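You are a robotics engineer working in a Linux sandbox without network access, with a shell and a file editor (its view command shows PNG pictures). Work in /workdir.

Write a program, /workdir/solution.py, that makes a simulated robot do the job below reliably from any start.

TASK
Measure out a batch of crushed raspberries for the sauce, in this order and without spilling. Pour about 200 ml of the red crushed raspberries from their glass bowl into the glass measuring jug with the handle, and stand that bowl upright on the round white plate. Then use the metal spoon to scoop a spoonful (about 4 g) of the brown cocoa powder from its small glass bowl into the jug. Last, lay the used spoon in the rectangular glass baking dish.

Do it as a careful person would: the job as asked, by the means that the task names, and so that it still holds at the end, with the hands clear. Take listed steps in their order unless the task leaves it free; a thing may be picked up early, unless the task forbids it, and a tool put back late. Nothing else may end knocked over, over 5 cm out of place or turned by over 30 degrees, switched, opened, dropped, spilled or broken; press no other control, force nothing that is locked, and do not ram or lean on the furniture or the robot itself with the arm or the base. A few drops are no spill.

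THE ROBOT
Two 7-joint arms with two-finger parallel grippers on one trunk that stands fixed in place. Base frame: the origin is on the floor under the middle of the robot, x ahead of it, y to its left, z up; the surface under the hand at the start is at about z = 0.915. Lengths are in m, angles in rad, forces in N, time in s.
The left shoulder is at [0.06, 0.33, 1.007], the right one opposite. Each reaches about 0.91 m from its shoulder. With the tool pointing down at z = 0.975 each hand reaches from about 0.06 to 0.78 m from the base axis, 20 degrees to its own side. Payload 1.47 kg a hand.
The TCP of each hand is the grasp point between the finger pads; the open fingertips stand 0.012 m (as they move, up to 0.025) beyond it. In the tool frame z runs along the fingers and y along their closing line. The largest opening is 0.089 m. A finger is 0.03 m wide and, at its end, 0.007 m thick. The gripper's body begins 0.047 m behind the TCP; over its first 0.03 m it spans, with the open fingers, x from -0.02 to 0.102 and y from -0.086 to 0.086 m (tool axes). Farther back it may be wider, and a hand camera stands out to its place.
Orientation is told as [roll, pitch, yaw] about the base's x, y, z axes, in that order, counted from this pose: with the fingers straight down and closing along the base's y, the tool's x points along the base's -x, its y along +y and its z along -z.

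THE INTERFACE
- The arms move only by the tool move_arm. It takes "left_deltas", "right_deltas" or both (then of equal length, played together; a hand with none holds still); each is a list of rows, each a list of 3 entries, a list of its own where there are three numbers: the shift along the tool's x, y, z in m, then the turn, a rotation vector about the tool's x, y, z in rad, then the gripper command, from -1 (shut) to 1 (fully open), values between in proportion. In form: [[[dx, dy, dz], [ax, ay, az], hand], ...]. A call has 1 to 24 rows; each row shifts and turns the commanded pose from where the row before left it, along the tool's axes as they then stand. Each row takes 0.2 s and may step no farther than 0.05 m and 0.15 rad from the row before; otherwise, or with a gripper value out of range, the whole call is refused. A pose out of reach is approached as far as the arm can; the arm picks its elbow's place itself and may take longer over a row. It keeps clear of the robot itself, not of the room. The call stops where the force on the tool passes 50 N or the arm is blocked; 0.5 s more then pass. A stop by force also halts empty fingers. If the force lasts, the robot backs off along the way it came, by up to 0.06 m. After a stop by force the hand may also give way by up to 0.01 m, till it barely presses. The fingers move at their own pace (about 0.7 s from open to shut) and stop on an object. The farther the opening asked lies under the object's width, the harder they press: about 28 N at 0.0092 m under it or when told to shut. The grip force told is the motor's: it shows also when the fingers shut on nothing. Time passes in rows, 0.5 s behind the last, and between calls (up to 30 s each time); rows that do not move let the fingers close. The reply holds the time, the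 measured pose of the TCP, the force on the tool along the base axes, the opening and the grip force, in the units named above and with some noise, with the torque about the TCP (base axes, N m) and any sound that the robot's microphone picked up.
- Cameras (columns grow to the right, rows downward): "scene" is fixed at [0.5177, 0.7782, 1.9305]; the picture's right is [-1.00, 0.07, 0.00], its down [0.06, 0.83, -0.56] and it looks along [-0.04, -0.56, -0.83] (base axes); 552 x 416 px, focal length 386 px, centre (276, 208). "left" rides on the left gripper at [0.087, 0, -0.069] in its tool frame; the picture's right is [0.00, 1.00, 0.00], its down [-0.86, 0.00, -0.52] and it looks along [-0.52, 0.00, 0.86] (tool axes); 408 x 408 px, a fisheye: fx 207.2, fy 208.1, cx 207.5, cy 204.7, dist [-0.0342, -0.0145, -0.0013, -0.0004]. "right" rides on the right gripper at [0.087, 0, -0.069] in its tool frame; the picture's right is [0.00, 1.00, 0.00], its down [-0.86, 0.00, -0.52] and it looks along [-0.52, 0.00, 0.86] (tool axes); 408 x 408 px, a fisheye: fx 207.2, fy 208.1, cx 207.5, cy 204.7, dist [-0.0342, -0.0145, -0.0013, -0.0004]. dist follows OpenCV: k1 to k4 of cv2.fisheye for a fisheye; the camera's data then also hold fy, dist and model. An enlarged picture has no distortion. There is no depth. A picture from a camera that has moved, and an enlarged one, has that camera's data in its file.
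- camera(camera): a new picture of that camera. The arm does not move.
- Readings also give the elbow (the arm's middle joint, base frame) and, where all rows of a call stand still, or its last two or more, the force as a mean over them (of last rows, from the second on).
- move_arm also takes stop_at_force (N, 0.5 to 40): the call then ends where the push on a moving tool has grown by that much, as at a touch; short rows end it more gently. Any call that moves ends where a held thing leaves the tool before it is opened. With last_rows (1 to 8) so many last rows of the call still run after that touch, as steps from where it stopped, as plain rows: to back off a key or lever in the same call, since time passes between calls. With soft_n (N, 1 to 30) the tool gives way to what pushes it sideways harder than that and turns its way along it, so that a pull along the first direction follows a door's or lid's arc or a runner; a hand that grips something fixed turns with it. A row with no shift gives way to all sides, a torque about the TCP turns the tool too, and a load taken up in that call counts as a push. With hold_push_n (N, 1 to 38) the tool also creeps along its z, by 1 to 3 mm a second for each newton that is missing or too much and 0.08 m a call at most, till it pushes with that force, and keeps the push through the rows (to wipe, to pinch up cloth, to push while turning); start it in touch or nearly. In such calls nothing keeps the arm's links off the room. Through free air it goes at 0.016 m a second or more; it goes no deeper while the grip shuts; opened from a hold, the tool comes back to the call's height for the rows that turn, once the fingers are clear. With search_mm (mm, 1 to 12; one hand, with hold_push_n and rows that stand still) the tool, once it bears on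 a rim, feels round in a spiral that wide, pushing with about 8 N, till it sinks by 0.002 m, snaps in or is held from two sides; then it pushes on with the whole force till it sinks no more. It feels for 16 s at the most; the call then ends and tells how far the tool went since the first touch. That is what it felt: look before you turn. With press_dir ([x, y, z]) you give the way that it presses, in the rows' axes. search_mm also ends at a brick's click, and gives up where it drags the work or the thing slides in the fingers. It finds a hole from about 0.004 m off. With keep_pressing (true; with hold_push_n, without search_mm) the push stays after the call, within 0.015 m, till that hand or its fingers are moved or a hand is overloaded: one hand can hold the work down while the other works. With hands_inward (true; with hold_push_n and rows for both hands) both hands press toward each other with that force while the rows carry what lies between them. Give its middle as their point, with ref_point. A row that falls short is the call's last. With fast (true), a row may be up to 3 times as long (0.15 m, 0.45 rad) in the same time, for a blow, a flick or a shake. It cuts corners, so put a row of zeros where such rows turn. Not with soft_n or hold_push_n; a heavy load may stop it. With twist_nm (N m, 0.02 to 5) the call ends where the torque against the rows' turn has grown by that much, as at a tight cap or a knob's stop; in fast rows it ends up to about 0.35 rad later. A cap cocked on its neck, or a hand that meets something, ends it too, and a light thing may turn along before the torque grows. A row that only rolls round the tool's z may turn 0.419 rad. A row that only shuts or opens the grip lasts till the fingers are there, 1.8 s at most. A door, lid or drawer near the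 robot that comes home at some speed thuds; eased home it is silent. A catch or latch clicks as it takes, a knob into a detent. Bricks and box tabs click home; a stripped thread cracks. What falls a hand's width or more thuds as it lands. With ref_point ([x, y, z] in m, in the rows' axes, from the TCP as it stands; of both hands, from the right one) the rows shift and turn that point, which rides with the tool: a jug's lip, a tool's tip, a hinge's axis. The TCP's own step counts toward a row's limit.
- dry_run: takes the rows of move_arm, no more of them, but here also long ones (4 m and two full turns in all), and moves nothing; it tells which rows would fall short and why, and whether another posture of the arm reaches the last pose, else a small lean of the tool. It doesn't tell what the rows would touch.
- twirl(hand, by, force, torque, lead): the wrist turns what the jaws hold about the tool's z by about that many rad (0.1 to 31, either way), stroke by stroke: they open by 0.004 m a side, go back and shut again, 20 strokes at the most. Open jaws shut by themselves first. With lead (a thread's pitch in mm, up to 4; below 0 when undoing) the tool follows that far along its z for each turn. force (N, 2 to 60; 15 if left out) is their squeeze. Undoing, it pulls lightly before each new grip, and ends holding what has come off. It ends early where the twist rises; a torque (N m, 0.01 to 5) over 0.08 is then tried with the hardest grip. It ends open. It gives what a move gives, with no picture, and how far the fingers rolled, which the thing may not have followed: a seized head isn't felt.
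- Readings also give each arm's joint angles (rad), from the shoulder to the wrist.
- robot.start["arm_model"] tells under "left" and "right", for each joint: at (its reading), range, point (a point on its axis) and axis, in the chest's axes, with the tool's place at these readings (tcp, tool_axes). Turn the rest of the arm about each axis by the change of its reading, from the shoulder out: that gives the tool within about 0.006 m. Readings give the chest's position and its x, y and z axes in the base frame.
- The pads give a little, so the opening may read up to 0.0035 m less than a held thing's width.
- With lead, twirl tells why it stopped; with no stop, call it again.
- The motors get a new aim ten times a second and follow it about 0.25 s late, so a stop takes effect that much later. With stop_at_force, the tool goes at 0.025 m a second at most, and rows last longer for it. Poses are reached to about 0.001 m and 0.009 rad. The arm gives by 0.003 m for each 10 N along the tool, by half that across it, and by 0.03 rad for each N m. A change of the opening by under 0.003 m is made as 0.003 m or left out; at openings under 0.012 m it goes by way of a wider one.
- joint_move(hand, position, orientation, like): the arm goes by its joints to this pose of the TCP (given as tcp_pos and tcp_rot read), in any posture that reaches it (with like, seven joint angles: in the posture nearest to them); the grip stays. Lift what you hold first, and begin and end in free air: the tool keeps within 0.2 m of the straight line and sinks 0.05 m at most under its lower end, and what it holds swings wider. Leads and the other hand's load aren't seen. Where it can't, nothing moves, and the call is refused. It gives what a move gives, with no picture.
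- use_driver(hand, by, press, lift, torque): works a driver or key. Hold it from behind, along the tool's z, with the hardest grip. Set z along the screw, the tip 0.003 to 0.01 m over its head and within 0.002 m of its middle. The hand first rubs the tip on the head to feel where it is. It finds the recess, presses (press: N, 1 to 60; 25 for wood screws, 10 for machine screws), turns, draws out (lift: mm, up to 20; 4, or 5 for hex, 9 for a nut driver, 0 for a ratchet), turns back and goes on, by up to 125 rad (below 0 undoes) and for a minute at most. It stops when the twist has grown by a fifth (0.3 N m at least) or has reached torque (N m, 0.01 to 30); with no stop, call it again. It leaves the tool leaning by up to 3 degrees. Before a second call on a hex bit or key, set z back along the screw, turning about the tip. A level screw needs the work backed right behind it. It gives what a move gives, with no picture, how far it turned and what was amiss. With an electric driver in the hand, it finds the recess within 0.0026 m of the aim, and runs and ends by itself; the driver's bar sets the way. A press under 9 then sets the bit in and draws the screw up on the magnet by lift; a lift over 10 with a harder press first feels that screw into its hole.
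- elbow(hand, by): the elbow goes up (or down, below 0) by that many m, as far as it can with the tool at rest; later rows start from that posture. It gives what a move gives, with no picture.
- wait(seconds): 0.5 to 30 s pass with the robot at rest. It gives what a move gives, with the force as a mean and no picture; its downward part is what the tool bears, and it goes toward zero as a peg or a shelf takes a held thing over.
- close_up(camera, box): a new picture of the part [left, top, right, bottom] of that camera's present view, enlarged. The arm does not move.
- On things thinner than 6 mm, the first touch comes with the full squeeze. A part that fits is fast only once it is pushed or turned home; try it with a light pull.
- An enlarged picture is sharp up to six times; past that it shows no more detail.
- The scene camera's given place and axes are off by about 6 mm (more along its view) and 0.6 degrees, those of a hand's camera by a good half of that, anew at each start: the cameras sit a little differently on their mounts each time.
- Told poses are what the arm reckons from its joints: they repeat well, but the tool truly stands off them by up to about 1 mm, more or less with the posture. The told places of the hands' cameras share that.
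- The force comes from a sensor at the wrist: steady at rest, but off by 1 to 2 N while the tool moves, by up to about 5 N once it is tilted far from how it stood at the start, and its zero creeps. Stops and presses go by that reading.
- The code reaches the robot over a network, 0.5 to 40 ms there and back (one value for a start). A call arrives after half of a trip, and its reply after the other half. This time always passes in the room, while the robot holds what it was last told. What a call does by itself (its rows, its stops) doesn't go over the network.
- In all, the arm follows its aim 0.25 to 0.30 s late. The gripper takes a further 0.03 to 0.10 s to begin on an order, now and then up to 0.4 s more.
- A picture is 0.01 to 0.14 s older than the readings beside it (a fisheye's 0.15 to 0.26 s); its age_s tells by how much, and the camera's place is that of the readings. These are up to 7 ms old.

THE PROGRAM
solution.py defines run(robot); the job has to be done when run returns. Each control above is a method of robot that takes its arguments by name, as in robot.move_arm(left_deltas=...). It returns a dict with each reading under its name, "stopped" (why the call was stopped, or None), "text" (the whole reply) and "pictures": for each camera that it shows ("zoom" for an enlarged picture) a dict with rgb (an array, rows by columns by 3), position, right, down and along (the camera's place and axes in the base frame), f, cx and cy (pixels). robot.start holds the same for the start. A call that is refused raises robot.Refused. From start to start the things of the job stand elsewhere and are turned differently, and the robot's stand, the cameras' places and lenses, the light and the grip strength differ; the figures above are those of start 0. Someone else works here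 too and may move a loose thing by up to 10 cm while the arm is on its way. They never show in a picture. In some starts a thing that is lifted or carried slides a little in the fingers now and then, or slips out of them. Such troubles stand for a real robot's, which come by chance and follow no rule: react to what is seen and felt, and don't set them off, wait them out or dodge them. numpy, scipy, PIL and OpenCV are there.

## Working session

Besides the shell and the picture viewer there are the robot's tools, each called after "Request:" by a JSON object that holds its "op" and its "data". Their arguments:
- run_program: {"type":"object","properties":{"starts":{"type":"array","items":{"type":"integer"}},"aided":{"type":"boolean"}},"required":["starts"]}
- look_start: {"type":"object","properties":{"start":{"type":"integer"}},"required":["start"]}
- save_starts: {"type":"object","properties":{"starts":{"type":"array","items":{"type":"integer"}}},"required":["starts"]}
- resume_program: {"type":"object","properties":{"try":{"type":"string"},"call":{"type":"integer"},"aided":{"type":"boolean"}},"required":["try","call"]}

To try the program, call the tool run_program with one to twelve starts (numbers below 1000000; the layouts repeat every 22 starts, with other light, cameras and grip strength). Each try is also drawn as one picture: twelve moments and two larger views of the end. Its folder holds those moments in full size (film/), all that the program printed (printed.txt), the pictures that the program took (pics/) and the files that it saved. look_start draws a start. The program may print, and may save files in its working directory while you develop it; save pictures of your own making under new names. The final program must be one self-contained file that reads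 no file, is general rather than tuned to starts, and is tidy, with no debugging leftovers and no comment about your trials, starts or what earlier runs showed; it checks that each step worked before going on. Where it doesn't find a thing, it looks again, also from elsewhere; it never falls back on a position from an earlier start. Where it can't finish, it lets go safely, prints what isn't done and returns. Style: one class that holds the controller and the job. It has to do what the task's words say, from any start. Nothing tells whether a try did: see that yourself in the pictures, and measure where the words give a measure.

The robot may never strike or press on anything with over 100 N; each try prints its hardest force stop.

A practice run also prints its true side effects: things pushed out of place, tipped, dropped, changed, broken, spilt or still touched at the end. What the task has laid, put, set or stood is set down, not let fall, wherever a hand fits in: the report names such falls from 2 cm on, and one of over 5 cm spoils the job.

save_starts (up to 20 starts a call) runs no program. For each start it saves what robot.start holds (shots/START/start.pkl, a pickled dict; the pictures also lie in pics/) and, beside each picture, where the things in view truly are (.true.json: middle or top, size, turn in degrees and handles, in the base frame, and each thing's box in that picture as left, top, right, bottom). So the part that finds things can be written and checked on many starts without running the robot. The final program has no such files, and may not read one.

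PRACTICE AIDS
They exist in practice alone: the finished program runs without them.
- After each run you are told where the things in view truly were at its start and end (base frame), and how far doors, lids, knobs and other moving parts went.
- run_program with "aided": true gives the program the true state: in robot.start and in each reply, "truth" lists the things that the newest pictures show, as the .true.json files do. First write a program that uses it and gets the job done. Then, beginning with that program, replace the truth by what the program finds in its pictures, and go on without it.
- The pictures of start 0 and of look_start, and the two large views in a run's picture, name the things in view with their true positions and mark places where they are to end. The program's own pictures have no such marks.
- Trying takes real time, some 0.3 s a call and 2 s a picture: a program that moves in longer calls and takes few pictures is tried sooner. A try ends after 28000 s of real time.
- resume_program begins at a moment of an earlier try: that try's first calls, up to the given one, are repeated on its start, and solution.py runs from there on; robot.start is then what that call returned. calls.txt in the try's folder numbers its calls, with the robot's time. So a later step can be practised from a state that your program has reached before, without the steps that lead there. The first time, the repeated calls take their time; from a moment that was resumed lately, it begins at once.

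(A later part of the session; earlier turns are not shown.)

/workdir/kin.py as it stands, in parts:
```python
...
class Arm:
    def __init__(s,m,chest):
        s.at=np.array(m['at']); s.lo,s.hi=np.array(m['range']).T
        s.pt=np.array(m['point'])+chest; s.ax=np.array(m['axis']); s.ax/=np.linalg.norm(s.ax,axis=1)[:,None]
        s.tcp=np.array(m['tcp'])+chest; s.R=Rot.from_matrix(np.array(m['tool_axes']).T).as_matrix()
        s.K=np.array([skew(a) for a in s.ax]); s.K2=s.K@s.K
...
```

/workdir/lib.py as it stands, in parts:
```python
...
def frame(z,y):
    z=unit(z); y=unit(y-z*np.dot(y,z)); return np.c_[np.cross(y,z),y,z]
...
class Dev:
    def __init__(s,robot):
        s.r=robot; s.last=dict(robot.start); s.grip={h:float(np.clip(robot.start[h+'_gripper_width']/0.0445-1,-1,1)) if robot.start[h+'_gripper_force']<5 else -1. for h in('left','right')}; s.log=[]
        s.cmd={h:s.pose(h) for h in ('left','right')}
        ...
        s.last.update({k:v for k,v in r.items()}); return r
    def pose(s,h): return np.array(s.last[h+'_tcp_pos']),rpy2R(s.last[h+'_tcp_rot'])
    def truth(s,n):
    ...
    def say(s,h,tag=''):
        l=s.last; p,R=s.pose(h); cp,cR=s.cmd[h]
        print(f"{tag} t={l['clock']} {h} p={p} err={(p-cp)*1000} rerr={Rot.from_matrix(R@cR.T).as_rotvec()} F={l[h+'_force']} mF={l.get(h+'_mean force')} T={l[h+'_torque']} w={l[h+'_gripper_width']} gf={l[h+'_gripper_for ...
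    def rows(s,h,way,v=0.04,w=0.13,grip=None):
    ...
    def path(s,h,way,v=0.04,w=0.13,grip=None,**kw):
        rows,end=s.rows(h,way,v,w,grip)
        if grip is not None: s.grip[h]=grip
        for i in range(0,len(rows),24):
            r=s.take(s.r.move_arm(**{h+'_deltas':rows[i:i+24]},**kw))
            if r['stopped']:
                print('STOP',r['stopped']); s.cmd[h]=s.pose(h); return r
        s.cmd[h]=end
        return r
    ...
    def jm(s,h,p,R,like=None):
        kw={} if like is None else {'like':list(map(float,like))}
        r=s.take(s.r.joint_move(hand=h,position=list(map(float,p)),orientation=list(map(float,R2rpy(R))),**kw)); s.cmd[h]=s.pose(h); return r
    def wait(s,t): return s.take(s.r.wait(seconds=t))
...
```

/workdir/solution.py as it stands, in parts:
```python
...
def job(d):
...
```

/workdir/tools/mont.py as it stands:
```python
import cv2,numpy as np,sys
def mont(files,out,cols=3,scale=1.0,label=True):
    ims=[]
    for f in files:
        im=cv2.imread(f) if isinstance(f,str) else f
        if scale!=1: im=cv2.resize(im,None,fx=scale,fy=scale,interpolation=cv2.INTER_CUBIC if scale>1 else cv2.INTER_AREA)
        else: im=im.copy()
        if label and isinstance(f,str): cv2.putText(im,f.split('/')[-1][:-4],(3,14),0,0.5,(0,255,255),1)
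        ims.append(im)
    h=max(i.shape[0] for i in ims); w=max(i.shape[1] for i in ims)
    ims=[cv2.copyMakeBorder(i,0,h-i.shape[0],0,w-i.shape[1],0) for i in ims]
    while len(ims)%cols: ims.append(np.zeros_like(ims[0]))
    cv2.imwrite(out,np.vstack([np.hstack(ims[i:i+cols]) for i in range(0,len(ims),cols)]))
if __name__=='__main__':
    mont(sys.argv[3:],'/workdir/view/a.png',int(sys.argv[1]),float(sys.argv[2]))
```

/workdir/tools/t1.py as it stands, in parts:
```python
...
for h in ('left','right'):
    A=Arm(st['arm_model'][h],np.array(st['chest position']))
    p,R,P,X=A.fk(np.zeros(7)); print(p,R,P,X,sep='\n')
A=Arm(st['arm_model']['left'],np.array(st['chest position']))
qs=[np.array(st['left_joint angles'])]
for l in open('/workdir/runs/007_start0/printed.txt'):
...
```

```bash
cd /workdir; mkdir -p src; cat > src/a_head.py <<'E'
"""Pour 200 ml of raspberries into the jug, add a spoonful of cocoa, and put bowl and spoon away."""
import cv2
import numpy as np
from scipy import ndimage
from scipy.optimize import least_squares
from scipy.spatial.transform import Rotation

HANDS = ("left", "right")
UP = np.array([0.0, 0.0, 1.0])
TOOL_DOWN = np.diag([-1.0, 1.0, -1.0])
COUNTER = 0.915

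# Sizes of the round things: radius and height of the rim.
ROUND = {"bowl": (0.0875, 0.079), "jug": (0.074, 0.115), "cocoa": (0.048, 0.051), "plate": (0.099, 0.020)}
DISH_HALF, DISH_HEIGHT = (0.195, 0.12), 0.052

# The hand's camera in the tool frame: place, and the picture's right, down and view axes as columns.
LENS = np.array([0.0875, 0.0, -0.0694])
LENS_AXES = np.array([[0.0, -0.8566, -0.516], [1.0, 0.0, 0.0], [0.0, -0.516, 0.8566]])

# Balls (x, y, z, radius in the tool frame) that cover the gripper's body, its camera and the wrist.
HAND_BALLS = np.array([[0, y, -0.067, 0.022] for y in (-0.05, -0.025, 0, 0.025, 0.05)]
                      + [[0, y, -0.11, 0.038] for y in (-0.025, 0.025)]
                      + [[-0.035, 0, -0.115, 0.026], [0.087, 0, -0.076, 0.028], [0.05, 0, -0.11, 0.018],
                         [0, 0, -0.16, 0.045], [0, 0, -0.21, 0.05], [0, 0, -0.26, 0.058]])


def length(v):
    return np.linalg.norm(v, axis=-1)


def unit(v):
    v = np.asarray(v, float)
    return v / np.maximum(length(v), 1e-12)[..., None]


def heading(angle):
    """Level unit vectors at these angles from the base's x."""
    return np.stack([np.cos(angle), np.sin(angle), np.zeros_like(angle, float)], -1)


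def bearing(v):
    return np.arctan2(v[..., 1], v[..., 0])


def wrap(angle):
    return (angle + np.pi) % (2 * np.pi) - np.pi


def turn(axis, angle):
    """Rotation matrices about an axis; both may be arrays."""
    vector = unit(axis) * np.asarray(angle, float)[..., None]
    return Rotation.from_rotvec(vector.reshape(-1, 3)).as_matrix().reshape(vector.shape + (3,))


def turn_vector(matrix):
    return Rotation.from_matrix(matrix.reshape(-1, 3, 3)).as_rotvec().reshape(matrix.shape[:-1])


def pose(place=(0, 0, 0), axes=np.eye(3)):
    """Homogeneous transforms from places and rotation matrices."""
    place = np.asarray(place, float)
    out = np.zeros(np.broadcast_shapes(place.shape[:-1], axes.shape[:-2]) + (4, 4))
    out[..., :3, :3], out[..., :3, 3], out[..., 3, 3] = axes, place, 1
    return out


def moved(frame, points):
    """Points given in a frame, expressed in that frame's parent."""
    return np.asarray(points) @ np.swapaxes(frame[..., :3, :3], -1, -2) + (
        frame[..., None, :3, 3] if np.ndim(points) > 1 else frame[..., :3, 3])


def between(a, b, share):
    """The pose that lies this share of the way from a to b."""
    vector = turn_vector(b[..., :3, :3] @ np.swapaxes(a[..., :3, :3], -1, -2))
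    return pose(a[..., :3, 3] + share * (b[..., :3, 3] - a[..., :3, 3]),
                turn(vector, share * length(vector)) @ a[..., :3, :3])


def tool_axes(along, closing):
    along = unit(along)
    closing = unit(closing - along * np.sum(closing * along, -1)[..., None])
    return np.stack([np.cross(closing, along), closing, along], -1)


def project(picture, points):
    """Pixels at which points of the base frame appear."""
    offset = np.asarray(points, float) - picture["position"]
    x, y, z = offset @ picture["right"], offset @ picture["down"], offset @ picture["along"]
    if picture.get("model") == "fisheye":
        radius = np.hypot(x, y) + 1e-12
        angle = np.minimum(np.arctan2(radius, z), 1.4)
        scale = angle * np.polyval([*picture["dist"][::-1], 1], angle ** 2) / radius
    else:
        scale = 1 / np.maximum(z, 1e-4)
    return np.stack([picture["cx"] + picture["f"] * x * scale,
                     picture["cy"] + picture.get("fy", picture["f"]) * y * scale], -1)


def rays(picture, pixels):
    pixels = np.asarray(pixels, float)
    x = (pixels[..., 0] - picture["cx"]) / picture["f"]
    y = (pixels[..., 1] - picture["cy"]) / picture.get("fy", picture["f"])
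    z = np.ones_like(x)
    if picture.get("model") == "fisheye":
        bent = np.clip(np.hypot(x, y), 1e-9, 1.2)
        angle = bent
        for _ in range(10):
            angle = bent / np.polyval([*picture["dist"][::-1], 1], angle ** 2)
        z = np.hypot(x, y) / np.tan(angle)
    return unit(x[..., None] * picture["right"] + y[..., None] * picture["down"] + z[..., None] * picture["along"])


def on_level(picture, pixels, height):
    """Where the rays of these pixels meet a level plane."""
    ray = rays(picture, pixels)
    return picture["position"] + ray * ((height - picture["position"][2]) / np.minimum(ray[..., 2], -1e-3))[..., None]


E
cat > src/b_motion.py <<'E'
class Cook:
    """Holds the controller and the job."""

    def __init__(self, robot):
        self.robot = robot
        self.now = dict(robot.start)
        self.chest = np.array(self.now["chest position"])
        self.aim = {hand: self.tool(hand) for hand in HANDS}
        self.opening = {hand: min(self.now[hand + "_gripper_width"], 0.089) for hand in HANDS}
        self.load = {hand: np.zeros((0, 4)) for hand in HANDS}
        self.things = {}
        self.posts = np.zeros((0, 4))
        self.random = np.random.default_rng(0)

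    # ---------------------------------------------------------------- readings

    def call(self, control, **arguments):
        reply = getattr(self.robot, control)(**arguments)
        self.now.update(reply)
        return reply

    def tool(self, hand):
        axes = Rotation.from_euler("xyz", self.now[hand + "_tcp_rot"]).as_matrix() @ TOOL_DOWN
        return pose(self.now[hand + "_tcp_pos"], axes)

    def joints(self, hand):
        return np.array(self.now[hand + "_joint angles"])

    def lift_force(self, hand, seconds=1.0):
        """The mean upward force on the tool at rest."""
        return self.call("wait", seconds=seconds)[hand + "_mean force"][2]

    # -------------------------------------------------------------- arm model

    def forward(self, hand, q):
        """Tool poses, joint places and joint axes for rows of joint angles."""
        model = self.robot.start["arm_model"][hand]
        change = np.atleast_2d(q) - model["at"]
        axes, shift = np.tile(np.eye(3), (len(change), 1, 1)), np.tile(self.chest, (len(change), 1))
        places, hinges = np.empty((2, len(change), 7, 3))
        for i, (point, axis) in enumerate(zip(np.array(model["point"]), unit(model["axis"]))):
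            places[:, i], hinges[:, i] = axes @ point + shift, axes @ axis
            cross, angle = np.cross(np.eye(3), axis), change[:, i, None, None]
            axes = axes @ (np.eye(3) + np.sin(angle) * cross + (1 - np.cos(angle)) * (cross @ cross))
            shift = places[:, i] - axes @ point
        return pose(axes @ model["tcp"] + shift, axes @ np.transpose(model["tool_axes"])), places, hinges

    def limits(self, hand):
        return np.transpose(self.robot.start["arm_model"][hand]["range"])

    def solve(self, hand, goals, q, steps, raise_elbow=0.0):
        """Joint angles near q that reach the goals, found as the arm finds them, and by how much they miss."""
        low, high = self.limits(hand)
        for step in range(steps + 1):
            tool, places, hinges = self.forward(hand, q)
            twist = goals[..., :3, :3] @ np.swapaxes(tool[:, :3, :3], 1, 2)
            sine = (twist[:, [2, 0, 1], [1, 2, 0]] - twist[:, [1, 2, 0], [2, 0, 1]]) / 2
            angle = np.arctan2(length(sine), (np.trace(twist, axis1=1, axis2=2) - 1) / 2)
            error = np.c_[goals[..., :3, 3] - tool[:, :3, 3], 0.3 * unit(sine) * angle[:, None]]
            if step == steps:
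                return q, length(error)
            error *= np.minimum(1, 0.12 / (length(error) + 1e-9))[:, None]
            columns = np.concatenate([np.cross(hinges, tool[:, None, :3, 3] - places), 0.3 * hinges], 2)
            jacobian = np.swapaxes(columns, 1, 2)
            wish = -raise_elbow * q * [0, 0, 1, 0, 0, 0, 0] * (step < steps - 4)
            rest = error[..., None] - jacobian @ wish[..., None]
            change = columns @ np.linalg.solve(jacobian @ columns + 1e-4 * np.eye(6), rest)
            q = np.clip(q + wish + change[..., 0], low + 0.03, high - 0.03)

    def postures(self, hand, goals):
        """Elbow-up postures for tool poses, and by how much they miss."""
        sign = -1 if hand == "left" else 1
        toward = bearing(goals[:, :3, 3] - 0.2 * goals[:, :3, 2] - self.shoulder(hand))
        q = np.tile([0, -0.1, 0, 1.6, 0, 1.4, 0.0], (len(goals), 1))
        q[:, 0] = sign * toward
        rest = np.swapaxes(self.forward(hand, q)[0][:, :3, :3], 1, 2) @ goals[:, :3, :3]
        q[:, 6] = -sign * np.arctan2(rest[:, 1, 0] - rest[:, 0, 1], rest[:, 0, 0] + rest[:, 1, 1])
        return self.solve(hand, goals, q, 24, 0.3)

    def shoulder(self, hand):
        return self.chest + self.robot.start["arm_model"][hand]["point"][0]

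    def balls(self, hand, q, opening=None, load=None):
        """Centres and radii of balls over the arm, the hand, the fingers and what they hold."""
        tool, places, hinges = self.forward(hand, q)
        opening = self.opening[hand] if opening is None else opening
        side, tip = opening / 2 + 0.005, self.fingertip(opening) - 0.008
        fingers = [[x, s * y, z, r] for s in (-1, 1) for x, y, z, r in (
            (-0.008, side, tip, 0.008), (0.008, side, tip, 0.008), (0, side + 0.004, -0.015, 0.014),
            (0, side / 2 + 0.045, -0.05, 0.016))]
        own = np.r_[HAND_BALLS, fingers, self.load[hand] if load is None else load]
        shoulder, elbow, wrist = places[:, 1], places[:, 3], places[:, 5]
        forearm = hinges[:, 4] * np.sum((elbow - wrist) * hinges[:, 4], -1)[:, None]
        links = [(shoulder + elbow) / 2, elbow] + [wrist + share * forearm for share in (0.75, 0.5, 0.25, 0)]
        radii = np.r_[0.075, 0.085, 0.065, 0.055, 0.055, 0.062, own[:, 3]]
        return np.concatenate([np.stack(links, 1), moved(tool, own[:, :3])], 1), radii

    @staticmethod
    def fingertip(opening):
        """How far the fingertips stand beyond the TCP."""
        return np.interp(opening, [0, 0.025, 0.04, 0.089], [0.025, 0.0245, 0.023, 0.012])

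    def room(self, centres, skip=()):
        """Distances from points to the nearest thing on the counter."""
        nearest = np.full(centres.shape[:-1], 1.0)
        for name, thing in self.things.items():
            if name in skip or name == "spoon":
                continue
            offset = centres - thing[:3, 3]
            if name == "dish":
                sideways = length(np.maximum(np.abs((offset @ thing[:3, :3])[..., :2]) - DISH_HALF, 0))
                above = offset[..., 2] - DISH_HEIGHT
            else:
                sideways, above = length(offset[..., :2]) - ROUND[name][0] - 0.003, offset[..., 2] - ROUND[name][1]
            if name == "jug":
                for end, radius in ((-0.095, 0.026), (0.062, 0.026)):
                    sideways = np.minimum(sideways, length((offset - end * thing[:3, 0])[..., :2]) - radius)
            nearest = np.minimum(nearest, np.hypot(np.maximum(sideways, 0), np.maximum(above, 0))
                                 + np.minimum(np.maximum(sideways, above), 0))
        for post in self.posts:
            nearest = np.minimum(nearest, length(centres - post[:3]) - post[3])
        return nearest

    def clearance(self, hand, q, touching=(), opening=None, load=None, alone=False):
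        """The least gap between the arm and the room; the fingers and their load may touch what is named."""
        centres, radii = self.balls(hand, q, opening, load)
        tips = 6 + len(HAND_BALLS)
        gaps = np.c_[self.room(centres[:, :tips]), self.room(centres[:, tips:], touching)]
        floor = centres[..., 2] - COUNTER
        floor[:, 0] = 1
        if "counter" in touching:
            floor[:, tips:] = 1
        gaps = np.minimum(gaps, floor) - radii
        gaps[:, :6] -= 0.015
        other = HANDS[hand == "left"]
        columns = [(self.chest[:2] - [0.03, 0], 0.06), (self.shoulder(hand)[:2], 0.075)]
        for place, radius in columns:
            gaps[:, 5:] = np.minimum(gaps[:, 5:], length(centres[:, 5:, :2] - place) - radius - radii[5:])
        own = length(centres[:, 6:, None] - centres[:, None, :4]) - radii[6:, None] - radii[:4]
        least = np.minimum(gaps.min(1), own.min((1, 2)) + 0.01)
        if not alone:
            theirs, their_radii = self.balls(other, self.joints(other))
            apart = length(centres[:, :, None] - theirs[0]) - radii[:, None] - their_radii
            least = np.minimum(least, apart.min((1, 2)) - 0.01)
        return least

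    def merit(self, hand, q, miss, **around):
        """How good postures are: positive where they reach their pose, within the joints' range and clear."""
        low, high = self.limits(hand)
        spare = np.minimum(q - low, high - q)
        spare[:, 3] = np.minimum(spare[:, 3], 2 * (q[:, 3] - 0.4))
        worst = np.minimum(self.clearance(hand, q, **around), 0.1 * (spare.min(1) - 0.1))
        return np.where(miss < 0.002, np.minimum(worst, 0.06), np.minimum(worst, 0) - miss)

    def rehearse(self, hand, q, way, **around):
        """Follow a way (poses, or rows of poses) in thought; gives the last postures and the least merit."""
        q = np.tile(q, (len(way[-1]), 1)) if np.ndim(q) == 1 and np.ndim(way[-1]) == 3 else np.atleast_2d(q)
        least = np.full(len(q), np.inf)
        for goals in way:
            q, miss = self.solve(hand, goals, q, 5)
            least = np.minimum(least, self.merit(hand, q, miss, **around))
        return q, least

    # ----------------------------------------------------------------- moving

    def rows(self, hand, way, speed, spin):
        """Rows for move_arm that lead through the poses at these speeds (m/s, rad/s)."""
        grip = float(np.clip(self.opening[hand] / 0.0445 - 1, -1, 1))
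        rows, last = [], self.aim[hand]
        for goal in way:
            count = max(length(goal[:3, 3] - last[:3, 3]) / min(0.2 * speed, 0.048),
                        length(turn_vector(last[:3, :3].T @ goal[:3, :3])) / min(0.2 * spin, 0.145))
            count, first = max(1, int(np.ceil(count - 1e-6))), last
            for i in range(count):
                following = between(first, goal, (i + 1) / count)
                step = np.linalg.inv(last) @ following
                rows.append(([step[:3, 3].tolist(), turn_vector(step[:3, :3]).tolist(), grip], following))
                last = following
        return rows

    def follow(self, hand, way, speed=0.15, spin=0.6, **options):
        """Move the tool through the poses; gives the reason if the arm stopped early."""
        rows = self.rows(hand, way, speed, spin)
        for first in range(0, len(rows), 24):
            part = rows[first:first + 24]
            reply = self.call("move_arm", **{hand + "_deltas": [row for row, _ in part]}, **options)
            self.aim[hand] = part[-1][1]
            off = length(self.tool(hand)[:3, 3] - self.aim[hand][:3, 3])
            if reply["stopped"] or off > 0.012:
                self.aim[hand] = self.tool(hand)
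                return reply["stopped"] or "the arm fell short"
        return None

    def shifted(self, hand, shift):
        return pose(shift) @ self.aim[hand]

    def set_fingers(self, hand, opening):
        self.opening[hand] = opening
        self.follow(hand, [self.aim[hand]] * 2)
        return self.now[hand + "_gripper_width"]

    def joint_way(self, hand, goal):
        """Postures through which the arm gets to the goal in free air, or None."""
        start = self.joints(hand)
        needed = min(0.02, self.clearance(hand, np.array([start, goal])).min() - 0.004)

        def free(a, b):
            shares = np.linspace(0, 1, 3 + int(np.abs(b - a).max() / 0.06))[:, None]
            return self.clearance(hand, a + shares * (b - a)).min() >= needed

        if free(start, goal):
            return [start, goal]
        low, high = self.limits(hand)
        for attempt in range(400):
            spread = self.random.normal(size=7) * (0.1 + attempt / 600) * [1, 1, 0.3, 1, 0.6, 1, 1]
            lifted = spread + np.array([0, -0.3, 0, -0.2, 0, 0.4, 0]) * self.random.uniform(0, 1.5)
            shares = ((0.5,), (0.1, 0.9))[attempt % 2]
            stops = [start] + [np.clip(start + s * (goal - start) + lifted, low + 0.1, high - 0.1) for s in shares]
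            if all(free(a, b) for a, b in zip(stops, stops[1:] + [goal])):
                return stops + [goal]
        return None

    def travel(self, hand, goal):
        """Go to a posture by short joint moves along a checked way."""
        stops = self.joint_way(hand, goal)
        if stops is None:
            return False
        for a, b in zip(stops, stops[1:]):
            count = int(np.ceil(max(np.abs(b - a)[:6].max() / 0.9, abs(b - a)[6] / 1.8, 0.01)))
            for i in range(count):
                q = a + (b - a) * (i + 1) / count
                target = self.forward(hand, q)[0][0]
                angles = Rotation.from_matrix(target[:3, :3] @ TOOL_DOWN).as_euler("xyz")
                try:
                    reply = self.call("joint_move", hand=hand, position=target[:3, 3].tolist(),
                                      orientation=angles.tolist(), like=q.tolist())
                except self.robot.Refused:
                    return False
                self.aim[hand] = self.tool(hand)
                if reply["stopped"]:
                    return False
        return True

    def reach(self, hand, goals, preference=0.0):
        """Go to the best of these tool poses; gives its index, or None."""
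        goals = np.reshape(goals, (-1, 4, 4))
        q, miss = self.postures(hand, goals)
        merit = self.merit(hand, q, miss)
        score = np.minimum(merit, 0.04) + preference - 0.002 * np.abs(q - self.joints(hand)).max(1)
        for i in np.argsort(-np.where(merit > 0.005, score, -1))[:3]:
            if merit[i] > 0.005 and self.travel(hand, q[i]):
                return i
        return None

    def park(self, hand):
        """Draw the arm back, high and to its own side."""
        return self.travel(hand, np.array([-0.25, -0.75, 0, 1.95, 0, 1.6, 0]))

E
cat > build.sh <<'E'
#!/bin/sh
cat /workdir/src/*.py > /workdir/job.py
E
chmod +x build.sh; ./build.sh
cat > dev.py <<'E'
import sys,pickle,time,os
from job import *
np.set_printoptions(precision=4,suppress=True,linewidth=200)
class Dev(Cook):
    def __init__(s,robot):
        if 'arm_model' not in robot.start: robot.start['arm_model']=pickle.load(open('/workdir/shots/0/start.pkl','rb'))['arm_model']
        super().__init__(robot); s.log=[]; s.tr={}; s.note(robot.start)
    def note(s,r):
        for t in r.get('truth',[]) or []: s.tr[t['name']]=t
    def call(s,c,**a):
        try: r=super().call(c,**a)
        except s.robot.Refused as e: print('REFUSED',c,e); raise
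        s.note(r)
        if r.get('stopped'): print('   STOP',c,r['stopped'][:130])
        for k,p in (r.get('pictures') or {}).items():
            s.log.append(dict(tag=getattr(s,'tag',''),cam=a.get('camera'),kind=k,pic=p,truth=dict(s.tr),state={k:v for k,v in s.now.items() if k not in('pictures','text','truth','arm_model')}))
        return r
    def truth(s,n):
        for k,t in s.tr.items():
            if n in k: return t
    def know(s):
        for k,n in dict(bowl='empty glass',jug='jug',cocoa='cocoa',plate='plate',dish='dish',spoon='spoon').items():
            t=s.truth(n if n!='dish' else 'baking dish')
            if t is None: continue
            c=np.array(t['centre']); c[2]=t['foot_top_z'][0]; a=np.radians(t['yaw'])
            if k=='jug': c=c+heading(a)*0.0175
            s.things[k]=pose(c,turn(UP,a))
    def say(s,h,tag=''):
        l=s.now; T=s.tool(h); A=s.aim[h]
        print(f"{tag} t={l['clock']} {h} p={T[:3,3]} err={((T-A)[:3,3]*1000).round(1)} F={l[h+'_force']} mF={l.get(h+'_mean force')} T={l[h+'_torque']} w={l[h+'_gripper_width']} gf={l[h+'_gripper_force']} q={l[h+'_joint angles']}")
    def cam(s,c,tag=''):
        s.tag=tag; return s.call('camera',camera=c)['pictures'][c]
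    def camdata(s,c):
        if c=='scene':
            if not hasattr(s,'scene_'): s.scene_=(s.robot.start.get('pictures') or {}).get('scene') or s.cam('scene')
            return s.scene_
        T=s.tool(c); A=T[:3,:3]@LENS_AXES
        return dict(position=moved(T,LENS),right=A[:,0],down=A[:,1],along=A[:,2],f=207.2,fy=208.1,cx=207.5,cy=204.7,dist=[-0.0342,-0.0145,-0.0013,-0.0004],model='fisheye')
    def zoom(s,c,P,rad,tag=''):
        s.tag=tag
        cd=s.camdata(c); P=np.array(P,float); u=project(cd,P); k=cd['f']*rad/np.linalg.norm(P-cd['position'])
        W,H=(552,416) if c=='scene' else (408,408)
        box=[int(max(0,u[0]-k)),int(max(0,u[1]-k)),int(min(W,u[0]+k)),int(min(H,u[1]+k))]
        return s.call('close_up',camera=c,box=box)['pictures']['zoom']
    def save(s): pickle.dump(s.log,open('log.pkl','wb'))
    def eye(s,h,eye,target):
        a=unit(np.array(target)-eye); G=[]
        d0=unit(np.cross(a,np.cross(a,UP+[1e-3,0,0])))
        for r in np.arange(0,6.28,0.3927):
            d=turn(a,r)@d0; R=Rotation.from_matrix(np.c_[np.cross(d,a),d,a]@LENS_AXES.T).as_matrix()
            G.append(pose(np.array(eye)-R@LENS,R))
        i=s.reach(h,np.array(G),0.01*np.cos(np.arange(0,6.28,0.3927)))
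        if i is None: print('NO VIEW',h,eye)
        return i
def go(robot,job):
    d=Dev(robot)
    try: job(d)
    finally: d.save()
class Fake:
    Refused=RuntimeError
    def __init__(s,n):
        import json
        s.start=pickle.load(open(f'/workdir/shots/{n}/start.pkl','rb'))
        s.start['truth']=[t for c in ('left','right','scene') for t in json.load(open(f'/workdir/shots/{n}/pics/000_{c}.true.json'))['things']]
E
cat > tools/t2.py <<'E'
import sys; sys.path.insert(0,'/workdir')
from dev import *
d=Dev(Fake(0)); d.know()
for h in HANDS:
    q=np.array([-0.25, -0.75, 0, 1.95, 0, 1.6, 0]); print(d.forward(h,q)[0][0], d.forward(h,q)[1][0,3], d.clearance(h,q[None]), d.clearance(h,d.joints(h)[None]))
    t=time.time(); print(d.joint_way(h,q),time.time()-t)
    G=pose([0.55,0.0,1.1],turn(UP,np.arange(-3,3.1,0.5))@TOOL_DOWN)
    t=time.time(); q,m=d.postures(h,G); print(np.c_[q,m,d.merit(h,q,m,alone=True)],time.time()-t)
E
python3 tools/t2.py
```

```text
[[ 0.913   0.2473  0.3244  0.3351]
 [ 0.233  -0.9689  0.0828  0.4002]
 [ 0.3348  0.0001 -0.9423  1.2466]
 [ 0.      0.      0.      1.    ]] [-0.0964  0.2901  1.2574] [-0.0072] [0.0918]
[array([ 1.136, -0.34 , -0.433,  1.541, -0.148,  1.908, -2.464]), array([-0.25, -0.75,  0.  ,  1.95,  0.  ,  1.6 ,  0.  ])] 0.005097627639770508
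[[ 0.5932  0.4669 -0.0013  1.0328  0.0005  1.6417  0.7338  0.      0.06  ]
 [ 0.5953  0.4668 -0.0047  1.0329  0.002   1.6417  1.233   0.      0.06  ]
 [ 0.2672  0.5043  0.5304  1.0337 -0.2491  1.6563 -3.0243  0.4195 -0.4265]
 [ 0.266   0.5093  0.5351  1.0273 -0.252   1.6616 -3.0243  0.2692 -0.2762]
 [ 0.2634  0.5108  0.5402  1.027  -0.2551  1.6625 -3.0243  0.1187 -0.1257]
 [ 0.7374  0.4745 -0.2315  1.0322  0.1052  1.6451  3.0243  0.0468 -0.0538]
 [ 0.9207  0.5103 -0.5385  1.0272  0.2539  1.6621  3.0243  0.1744 -0.1814]
 [ 0.918   0.5084 -0.5331  1.0281  0.2505  1.6608  3.0243  0.3249 -0.3319]
 [ 0.5874  0.4668  0.0081  1.033  -0.0037  1.6417 -1.5471  0.      0.06  ]
 [ 0.5905  0.4668  0.0032  1.0329 -0.0015  1.6417 -1.0483  0.      0.06  ]
 [ 0.5922  0.4669  0.0004  1.0328 -0.0003  1.6417 -0.5489  0.      0.06  ]
 [ 0.5925  0.4669 -0.0001  1.0328 -0.      1.6417 -0.049   0.      0.06  ]
 [ 0.5926  0.4669 -0.0003  1.0328  0.      1.6417  0.4509  0.      0.06  ]] 0.009593009948730469
[[ 0.9129 -0.2474  0.3246  0.3352]
 [-0.2332 -0.9689 -0.0829 -0.4004]
 [ 0.335  -0.     -0.9422  1.2466]
 [ 0.      0.      0.      1.    ]] [-0.0964 -0.2901  1.2573] [-0.0071] [0.0918]
[array([ 0.712, -0.148,  0.047,  1.208,  0.009,  2.082, -2.379]), array([-0.25, -0.75,  0.  ,  1.95,  0.  ,  1.6 ,  0.  ])] 0.0032286643981933594
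[[ 0.593   0.4669 -0.0003  1.0329  0.0002  1.6419  0.4511  0.      0.06  ]
 [ 0.5929  0.4667 -0.0001  1.0332  0.0001  1.6417 -0.0489  0.      0.06  ]
 [ 0.5925  0.4665  0.0005  1.0335 -0.0001  1.6416 -0.5488  0.      0.06  ]
 [ 0.5907  0.4664  0.0032  1.0337 -0.0014  1.6416 -1.0482  0.      0.06  ]
 [ 0.5875  0.4664  0.0081  1.0337 -0.0036  1.6416 -1.5472  0.      0.06  ]
 [ 0.9179  0.5085 -0.533   1.0281  0.2506  1.661   3.0243  0.3249 -0.3319]
 [ 0.9206  0.5105 -0.5386  1.0268  0.2542  1.6624  3.0243  0.1744 -0.1814]
 [ 0.7373  0.4749 -0.2314  1.0316  0.1054  1.6455  3.0243  0.0468 -0.0538]
 [ 0.2637  0.5113  0.5404  1.0264 -0.2553  1.6629 -3.0243  0.1187 -0.1257]
 [ 0.2664  0.5101  0.5354  1.0263 -0.2524  1.6622 -3.0243  0.2692 -0.2762]
 [ 0.2677  0.5053  0.5307  1.0323 -0.2496  1.657  -3.0243  0.4195 -0.4265]
 [ 0.5957  0.4672 -0.0046  1.0324  0.0022  1.642   1.2332  0.      0.06  ]
 [ 0.5936  0.467  -0.0013  1.0327  0.0006  1.6419  0.734   0.      0.06  ]] 0.009294986724853516
```

```bash
cd /workdir; sed -i 's/q\[:, 6\] = -sign \* np.arctan2/q[:, 6] = sign * np.arctan2/' src/b_motion.py; ./build.sh; cat >> tools/t2.py <<'E'
q=np.array([-0.25, -0.75, 0, 1.95, 0, 1.6, 0]); c,r=d.balls('left',q); print(np.c_[c[0],r])
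E
python3 tools/t2.py | tail -48
```

```text
 [ 0.5925  0.4669 -0.      1.0328 -0.0001  1.6417 -0.549   0.      0.06  ]
 [ 0.5924  0.4669 -0.      1.0328 -0.0001  1.6417 -0.049   0.      0.06  ]
 [ 0.5924  0.4669 -0.      1.0328 -0.0001  1.6417  0.4509  0.      0.06  ]] 0.01009225845336914
[[ 0.9129 -0.2474  0.3246  0.3352]
 [-0.2332 -0.9689 -0.0829 -0.4004]
 [ 0.335  -0.     -0.9422  1.2466]
 [ 0.      0.      0.      1.    ]] [-0.0964 -0.2901  1.2573] [-0.0071] [0.0918]
[array([ 0.712, -0.148,  0.047,  1.208,  0.009,  2.082, -2.379]), array([-0.25, -0.75,  0.  ,  1.95,  0.  ,  1.6 ,  0.  ])] 0.0030400753021240234
[[ 0.5928  0.4669  0.      1.0329  0.0001  1.6419  0.4512  0.      0.06  ]
 [ 0.5928  0.4667  0.      1.0332  0.0001  1.6417 -0.0489  0.      0.06  ]
 [ 0.5928  0.4665  0.      1.0335  0.0001  1.6416 -0.5489  0.      0.06  ]
 [ 0.5927  0.4664  0.      1.0337  0.0001  1.6416 -1.049   0.      0.06  ]
 [ 0.5926  0.4664  0.      1.0337  0.0001  1.6416 -1.549   0.      0.06  ]
 [ 0.5926  0.4665  0.      1.0335  0.0001  1.6417 -2.0491  0.      0.06  ]
 [ 0.5925  0.4667  0.      1.0331  0.0001  1.6418 -2.5491  0.      0.0405]
 [ 0.5754  0.4671  0.0272  1.0328 -0.0122  1.6419 -3.0243  0.0056 -0.0126]
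 [ 0.5926  0.4672  0.      1.0324  0.0001  1.642   2.7341  0.      0.022 ]
 [ 0.5926  0.4673  0.      1.0322  0.0001  1.6421  2.2341  0.      0.06  ]
 [ 0.5927  0.4673  0.      1.0322  0.0001  1.6421  1.7342  0.      0.06  ]
 [ 0.5928  0.4672  0.      1.0324  0.0001  1.642   1.2343  0.      0.06  ]
 [ 0.5928  0.467   0.      1.0327  0.0001  1.6419  0.7343  0.      0.06  ]] 0.00895071029663086
[[-0.0182  0.31    1.1323  0.075 ]
 [-0.0964  0.2901  1.2574  0.085 ]
 [-0.0463  0.303   1.3606  0.065 ]
 [ 0.0311  0.3227  1.3917  0.055 ]
 [ 0.1084  0.3424  1.4227  0.055 ]
 [ 0.1857  0.3622  1.4537  0.062 ]
 [ 0.301   0.4431  1.3097  0.022 ]
 [ 0.3072  0.4189  1.3097  0.022 ]
 [ 0.3134  0.3947  1.3097  0.022 ]
 [ 0.3196  0.3704  1.3097  0.022 ]
 [ 0.3258  0.3462  1.3097  0.022 ]
 [ 0.2933  0.4153  1.3502  0.038 ]
 [ 0.3056  0.3669  1.3502  0.038 ]
 [ 0.2659  0.3825  1.3432  0.026 ]
 [ 0.3899  0.4142  1.3473  0.028 ]
 [ 0.3451  0.4028  1.367   0.018 ]
 [ 0.2832  0.387   1.3973  0.045 ]
 [ 0.267   0.3828  1.4445  0.05  ]
 [ 0.2508  0.3787  1.4916  0.058 ]
 [ 0.3169  0.4466  1.2401  0.008 ]
 [ 0.3315  0.4503  1.2455  0.008 ]
 [ 0.317   0.4508  1.2607  0.014 ]
 [ 0.3017  0.4636  1.2937  0.016 ]
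 [ 0.3414  0.3508  1.2401  0.008 ]
 [ 0.356   0.3545  1.2455  0.008 ]
 [ 0.3435  0.3472  1.2607  0.014 ]
 [ 0.3362  0.3285  1.2937  0.016 ]]
```

```bash
cd /workdir; python3 - <<'E'
p='/workdir/src/b_motion.py'; s=open(p).read()
s=s.replace('''        columns = [(self.chest[:2] - [0.03, 0], 0.06), (self.shoulder(hand)[:2], 0.075)]
        for place, radius in columns:
            gaps[:, 5:] = np.minimum(gaps[:, 5:], length(centres[:, 5:, :2] - place) - radius - radii[5:])
''','''        for top, radius in ((self.chest + [-0.03, 0, 1], 0.06), (self.shoulder(hand), 0.075)):
            offset = centres[:, 5:] - top
            offset[..., 2] = np.maximum(offset[..., 2], 0)
            gaps[:, 5:] = np.minimum(gaps[:, 5:], length(offset) - radius - radii[5:])
''').replace("[-0.25, -0.75, 0, 1.95, 0, 1.6, 0]","[-0.7, -0.7, 0, 1.95, 0, 1.45, 0]")
open(p,'w').write(s)
E
./build.sh
cat > solution.py <<'E'
import sys; sys.path.insert(0,'/workdir')
from dev import *
def run(robot): go(robot,job)
def job(d):
    d.know()
    t=d.truth('spoon'); S=np.array(t['centre']); u=heading(np.radians(t['yaw']))
    h='right'
    print(d.park('left')); d.say('left')
    Rv=tool_axes(-UP,np.cross(u,-UP)*-1)
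    Rv=tool_axes(-UP,np.cross(-UP,u)); print(Rv[:,0],u)
    P=np.array([0.6,-0.25,0.96])
    print(d.reach(h,pose(P+UP*0.1,Rv))); d.say(h)
    for w in (0.089,0.04,0.025,0.012,0.0):
        d.follow(h,[pose(P,Rv)]); d.set_fingers(h,w); d.follow(h,[pose(P-UP*0.045,Rv)],speed=0.01,stop_at_force=3); d.lift_force(h); d.say(h,f'touch {w}')
    lean=np.radians(30); z=-UP*np.cos(lean)+u*np.sin(lean); R=tool_axes(z,np.cross(-UP,u))
    d.follow(h,[pose(P,Rv),pose(P,R)]); d.set_fingers(h,0.025); d.follow(h,[pose(P-UP*0.045,R)],speed=0.01,stop_at_force=3); d.lift_force(h); d.say(h,f'touch lean')
    zt=d.tool(h)[2,3]
    d.follow(h,[pose(P+UP*0.1,R)])
    G=S-u*0.06-u*0.02*np.sin(lean); G[2]=zt+0.002
    q,m=d.postures(h,pose([G,G+UP*0.1],R)); print(q,d.merit(h,q,m,touching=('counter',)))
    d.reach(h,pose(G+UP*0.12,R)); d.cam(h); d.zoom(h,S,0.1)
    d.follow(h,[pose(G,R)],speed=0.05); d.cam(h); d.set_fingers(h,0); d.say(h,'shut'); print(d.truth('spoon')); d.cam(h); d.zoom('scene',S,0.12)
    d.follow(h,[pose(G+UP*0.05,R)],speed=0.05); d.say(h,'lift'); print(d.truth('spoon')); d.cam(h)
    d.follow(h,[pose(G+UP*0.25,R)])
    Q=turn(UP,np.radians(0-t['yaw'])); G2=np.array([0.4,-0.1,1.2]); S2=G2+Q@(S-G)
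    d.reach(h,pose(G2,Q@R)); d.say(h,'show'); print(d.truth('spoon'),S2)
    d.eye('left',S2+[0.03,0.25,0],S2+[0.03,0,0]); d.say('left'); d.cam('left'); d.zoom('left',S2,0.11); d.zoom('left',S2+[0.06,0,0],0.045); d.zoom(h,S2+[0.06,0,0],0.045)
    print(d.truth('spoon'))
E
```

```text
(no output)
```

Request:
{"op": "run_program", "data": {"starts": [20], "aided": true}}

```text
start 20: the program ran to its end; ended at 70 s after 50 calls; force stops 0; side effects: none; picture: runs/009_start20/film.png
truly, at the start (base frame, m): empty glass bowl middle [0.55, 0.05, 0.955], turned 90.0 degrees; glass measuring jug middle [0.459, -0.178, 0.972], turned 87.0 degrees; side plate middle [0.774, -0.011, 0.925], turned 174.0 degrees; spoon middle [0.644, -0.384, 0.924], turned -89.0 degrees; small bowl of cocoa middle [0.692, -0.194, 0.94], turned -2.0 degrees; glass baking dish middle [0.633, 0.328, 0.941], turned -172.0 degrees
truly, at the end (base frame, m): empty glass bowl middle [0.55, 0.05, 0.955], turned 90.0 degrees; glass measuring jug middle [0.459, -0.178, 0.972], turned 87.0 degrees; side plate middle [0.774, -0.011, 0.925], turned 174.0 degrees; spoon middle [0.644, -0.384, 0.924], turned -90.0 degrees; small bowl of cocoa middle [0.692, -0.194, 0.94], turned -2.0 degrees; glass baking dish middle [0.633, 0.328, 0.941], turned -172.0 degrees
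truly, parts that move: bowl drawer slides from 0 (shut) to 390 (open) mm: 0 at the start, 0 to 0 on the way, 0 at the end; work lamp button slides from 0 (shut) to 2 (open) mm: -0 at the start, -0 to -0 on the way, -0 at the end; baking drawer slides from 0 (shut) to 390 (open) mm: 0 at the start, 0 to 0 on the way, 0 at the end
, 0.276, -0.007, 1.772, 0.002, 1.094, 1.698]
   STOP move_arm stopped in row 13 (right hand): the force on the tool changed by as much as was asked; the commanded pose now lies on the row's li
touch 0.0 t=44.8 right p=[ 0.5997 -0.2501  0.9392] err=[0.1 0.  0. ] F=[-0.1, 0.2, 0.3] mF=[-0.11, 0.13, 0.45] T=[-0.03, -0.01, 0.0] w=0.0 gf=20.4 q=[0.155, 0.274, -0.009, 1.777, 0.002, 1.091, 1.698]
   STOP move_arm stopped in row 11 (right hand): the force on the tool changed by as much as was asked; the commanded pose now lies on the row's li
touch lean t=52.2 right p=[ 0.6004 -0.2492  0.9442] err=[0.  0.1 0. ] F=[-0.9, -0.2, 1.3] mF=[-1.0, -0.19, 1.44] T=[0.11, -0.1, 0.06] w=0.0249 gf=0.0 q=[0.387, 0.391, -0.049, 1.639, -0.489, 1.321, 2.066]
[[ 0.2188  0.4683 -0.0006  1.5271 -0.533   1.3016  1.9573]
 [ 0.2331  0.4354  0.      1.3022 -0.5108  1.5324  1.8401]] [0.0296 0.06  ]
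shut t=59.0 right p=[ 0.643  -0.3143  0.946 ] err=[ 0.2 -0.3 -0.2] F=[-0.9, -0.1, 1.4] mF=[-0.86, -0.27, 1.3] T=[0.12, -0.13, 0.07] w=0.0 gf=21.9 q=[0.248, 0.471, -0.035, 1.527, -0.524, 1.299, 1.951]
{'name': 'spoon', 'centre': [0.644, -0.384, 0.924], 'size': [0.189, 0.039, 0.018], 'yaw': -90.0, 'tilt': 1, 'foot_top_z': [0.915, 0.933], 'handles': [[0.644, -0.357, 0.923]]}
   STOP move_arm stopped in row 2 (right hand): the held thing left the tool; the commanded pose is now the measured one
lift t=59.7 right p=[ 0.6431 -0.3143  0.9604] err=[0. 0. 0.] F=[-1.0, -0.2, 1.3] mF=[-0.86, -0.27, 1.3] T=[0.11, -0.12, 0.06] w=0.0 gf=22.8 q=[0.25, 0.457, -0.037, 1.506, -0.518, 1.325, 1.936]
{'name': 'spoon', 'centre': [0.644, -0.384, 0.924], 'size': [0.189, 0.039, 0.018], 'yaw': -90.0, 'tilt': 0, 'foot_top_z': [0.915, 0.933], 'handles': [[0.644, -0.357, 0.923]]}
show t=65.3 right p=[ 0.3994 -0.0999  1.1998] err=[0. 0. 0.] F=[0.4, -0.4, -0.7] mF=[-0.86, -0.27, 1.3] T=[0.07, 0.01, 0.03] w=0.0 gf=23.0 q=[0.738, -0.496, 0.037, 2.007, -0.36, 1.258, 0.82]
{'name': 'spoon', 'centre': [0.644, -0.384, 0.924], 'size': [0.189, 0.039, 0.018], 'yaw': -90.0, 'tilt': 0, 'foot_top_z': [0.915, 0.933], 'handles': [[0.644, -0.357, 0.923]]} [ 0.47   -0.1     1.1778]
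 t=70.0 left p=[0.4727 0.0456 1.1495] err=[0. 0. 0.] F=[-0.1, -0.3, 0.2] mF=[-0.04, -0.06, 0.01] T=[0.03, 0.04, 0.03] w=0.0889 gf=0.0 q=[0.754, -0.251, -0.489, 2.567, 2.241, 1.346, -1.733]
{'name': 'spoon', 'centre': [0.644, -0.384, 0.924], 'size': [0.189, 0.039, 0.018], 'yaw': -90.0, 'tilt': 0, 'foot_top_z': [0.915, 0.933], 'handles': [[0.644, -0.357, 0.923]]}
```

```bash
cd /workdir; grep -v STOP runs/009_start20/printed.txt | cut -c1-200 | head -12; python3 tools/mont.py 4 1 $(ls runs/009_start20/pics/*.png | tail -n +4 | head -8)
```

```text
True
 t=4.1 left p=[0.3089 0.5406 1.2564] err=[0. 0. 0.] F=[0.1, 0.0, -0.1] mF=None T=[0.01, 0.01, 0.02] w=0.0889 gf=0.1 q=[-0.714, -0.702, 0.005, 1.95, 0.009, 1.449, -0.003]
[ 0.0175 -0.9998  0.    ] [ 0.0175 -0.9998  0.    ]
0
 t=10.8 right p=[ 0.6001 -0.2505  1.0604] err=[0. 0. 0.] F=[-0.1, 0.0, 0.1] mF=None T=[0.01, -0.01, 0.0] w=0.0889 gf=0.0 q=[0.145, 0.237, 0.002, 1.477, 0.0, 1.428, 1.698]
touch 0.089 t=18.8 right p=[ 0.6001 -0.2498  0.9271] err=[-0.1 -0.1  0. ] F=[0.4, 0.0, 0.2] mF=[0.24, 0.08, 0.42] T=[0.0, 0.05, -0.01] w=0.0889 gf=0.1 q=[0.15, 0.288, -0.002, 1.792, 0.0, 1.061, 1.7]
touch 0.04 t=25.6 right p=[ 0.5996 -0.2499  0.9391] err=[0.  0.  0.1] F=[0.1, 0.1, 0.0] mF=[0.02, 0.2, 0.11] T=[0.01, 0.03, 0.0] w=0.0405 gf=0.1 q=[0.152, 0.274, -0.005, 1.777, 0.0, 1.091, 1.707]
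touch 0.025 t=31.9 right p=[ 0.6005 -0.2502  0.94  ] err=[0.1 0.  0. ] F=[0.1, -0.1, 0.2] mF=[-0.03, -0.04, 0.19] T=[0.02, 0.02, 0.0] w=0.0253 gf=0.1 q=[0.152, 0.276, -0.005, 1.772, 0.0, 1.094, 1.698]
touch 0.012 t=38.2 right p=[ 0.6002 -0.2497  0.9399] err=[0.1 0.1 0. ] F=[0.1, 0.0, 0.3] mF=[0.06, -0.04, 0.43] T=[0.02, 0.02, 0.0] w=0.0123 gf=0.1 q=[0.154, 0.276, -0.007, 1.772, 0.002, 1.094, 1.698]
touch 0.0 t=44.8 right p=[ 0.5997 -0.2501  0.9392] err=[0.1 0.  0. ] F=[-0.1, 0.2, 0.3] mF=[-0.11, 0.13, 0.45] T=[-0.03, -0.01, 0.0] w=0.0 gf=20.4 q=[0.155, 0.274, -0.009, 1.777, 0.002, 1.091, 1.698]
touch lean t=52.2 right p=[ 0.6004 -0.2492  0.9442] err=[0.  0.1 0. ] F=[-0.9, -0.2, 1.3] mF=[-1.0, -0.19, 1.44] T=[0.11, -0.1, 0.06] w=0.0249 gf=0.0 q=[0.387, 0.391, -0.049, 1.639, -0.489, 1.321, 2.0
[[ 0.2188  0.4683 -0.0006  1.5271 -0.533   1.3016  1.9573]
```

View /workdir/view/a.png

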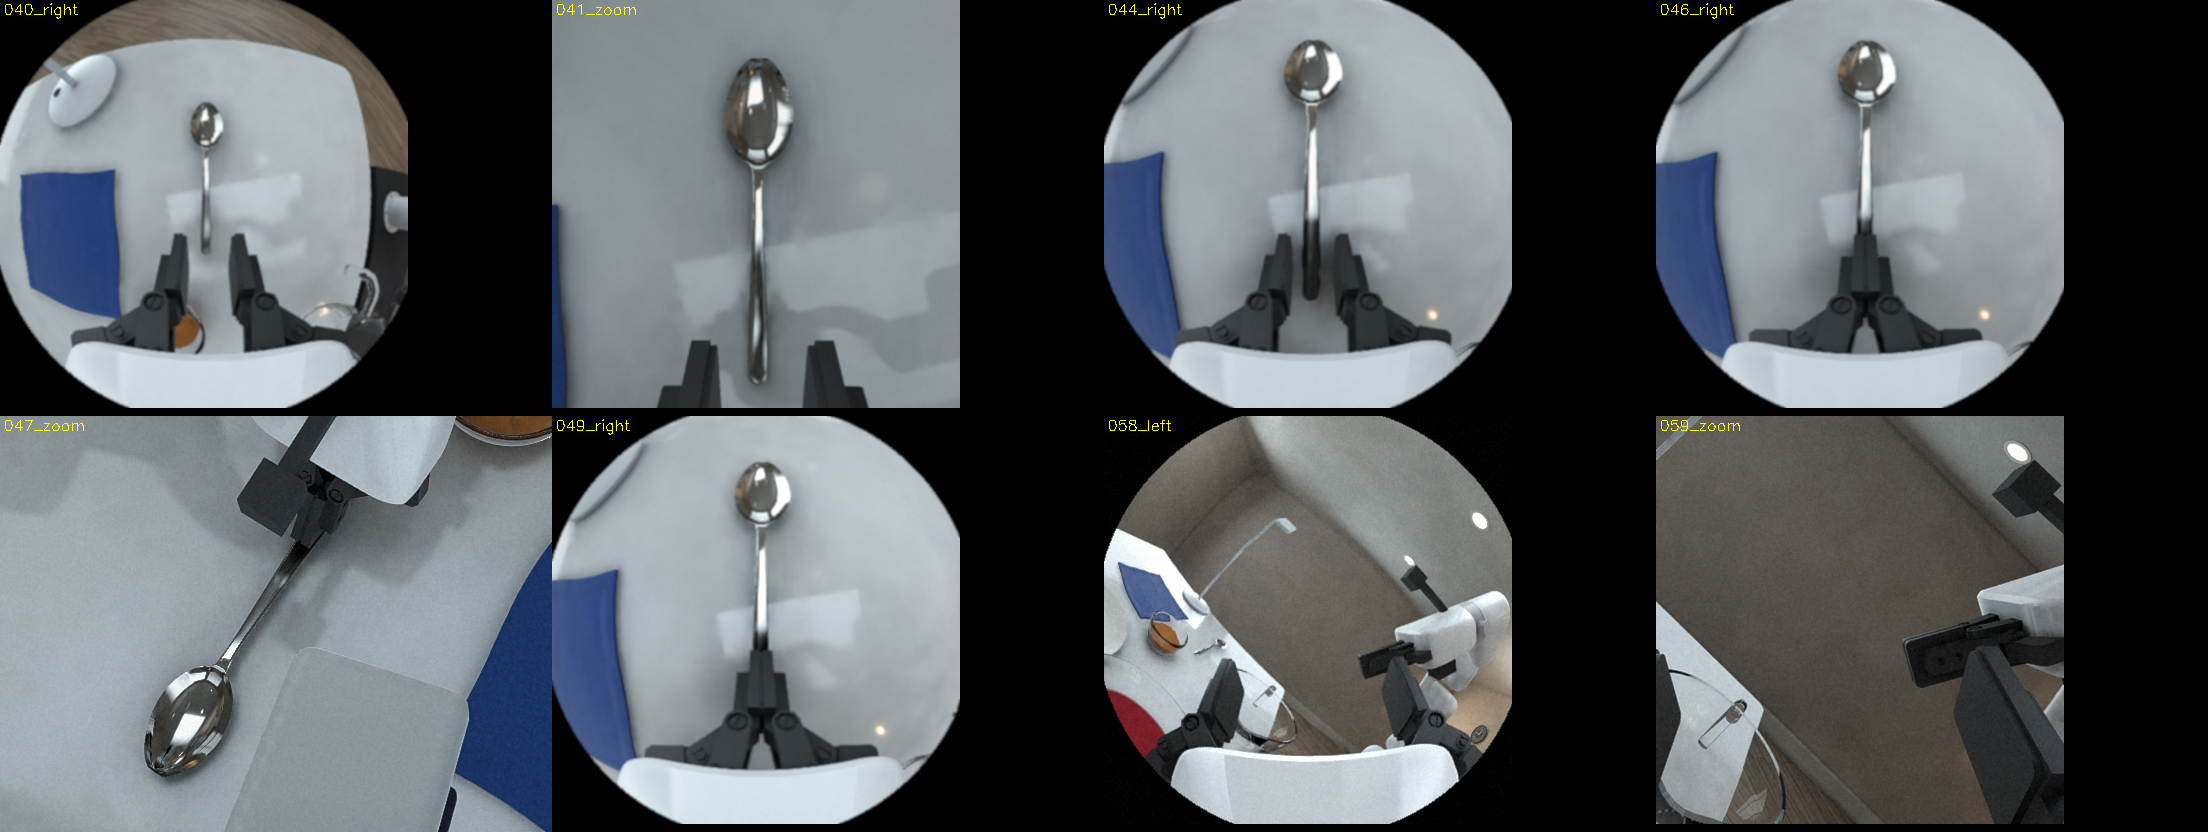

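```bash
cd /workdir; cat > solution.py <<'E'
import sys; sys.path.insert(0,'/workdir')
from dev import *
def run(robot): go(robot,job)
def job(d):
    d.know()
    t=d.truth('spoon'); S=np.array(t['centre']); u=heading(np.radians(t['yaw']))
    h='right'
    print(d.park('left')); d.say('left')
    lean=np.radians(20); z=-UP*np.cos(lean)+u*np.sin(lean); R=tool_axes(z,np.cross(-UP,u))
    d.set_fingers(h,0.025)
    G=S-u*0.04-u*0.025*np.sin(lean); G[2]=0.95
    d.reach(h,pose(G+UP*0.12,R)); d.cam(h); d.zoom(h,S,0.1)
    d.follow(h,[pose(G,R)],speed=0.05); d.follow(h,[pose(G-UP*0.015,R)],speed=0.01,stop_at_force=3); d.say(h,'touch'); G=d.tool(h)[:3,3]+UP*0.0005
    d.follow(h,[pose(G,R)]);  d.cam(h); d.set_fingers(h,0); d.say(h,'shut'); print(d.truth('spoon')); d.cam(h); d.zoom('scene',S,0.12)
    d.follow(h,[pose(G+UP*0.05,R)],speed=0.05); d.say(h,'lift'); print(d.truth('spoon')); d.cam(h)
    d.follow(h,[pose(G+UP*0.25,R)])
    Q=turn(UP,np.radians(0-t['yaw'])); G2=np.array([0.42,-0.1,1.2]); S2=G2+Q@(S-G)
    d.reach(h,pose(G2,Q@R)); d.say(h,'show'); print(d.truth('spoon'),S2)
    d.eye('left',S2+[0.03,0.25,0],S2+[0.03,0,0]); d.say('left'); d.cam('left'); d.zoom('left',S2,0.11); d.zoom('left',S2+[0.06,0,0],0.045); d.zoom(h,S2+[0.06,0,0],0.045)
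    print(d.truth('spoon'))
    d.zoom('scene',S2,0.11)
E
```

```text
(no output)
```

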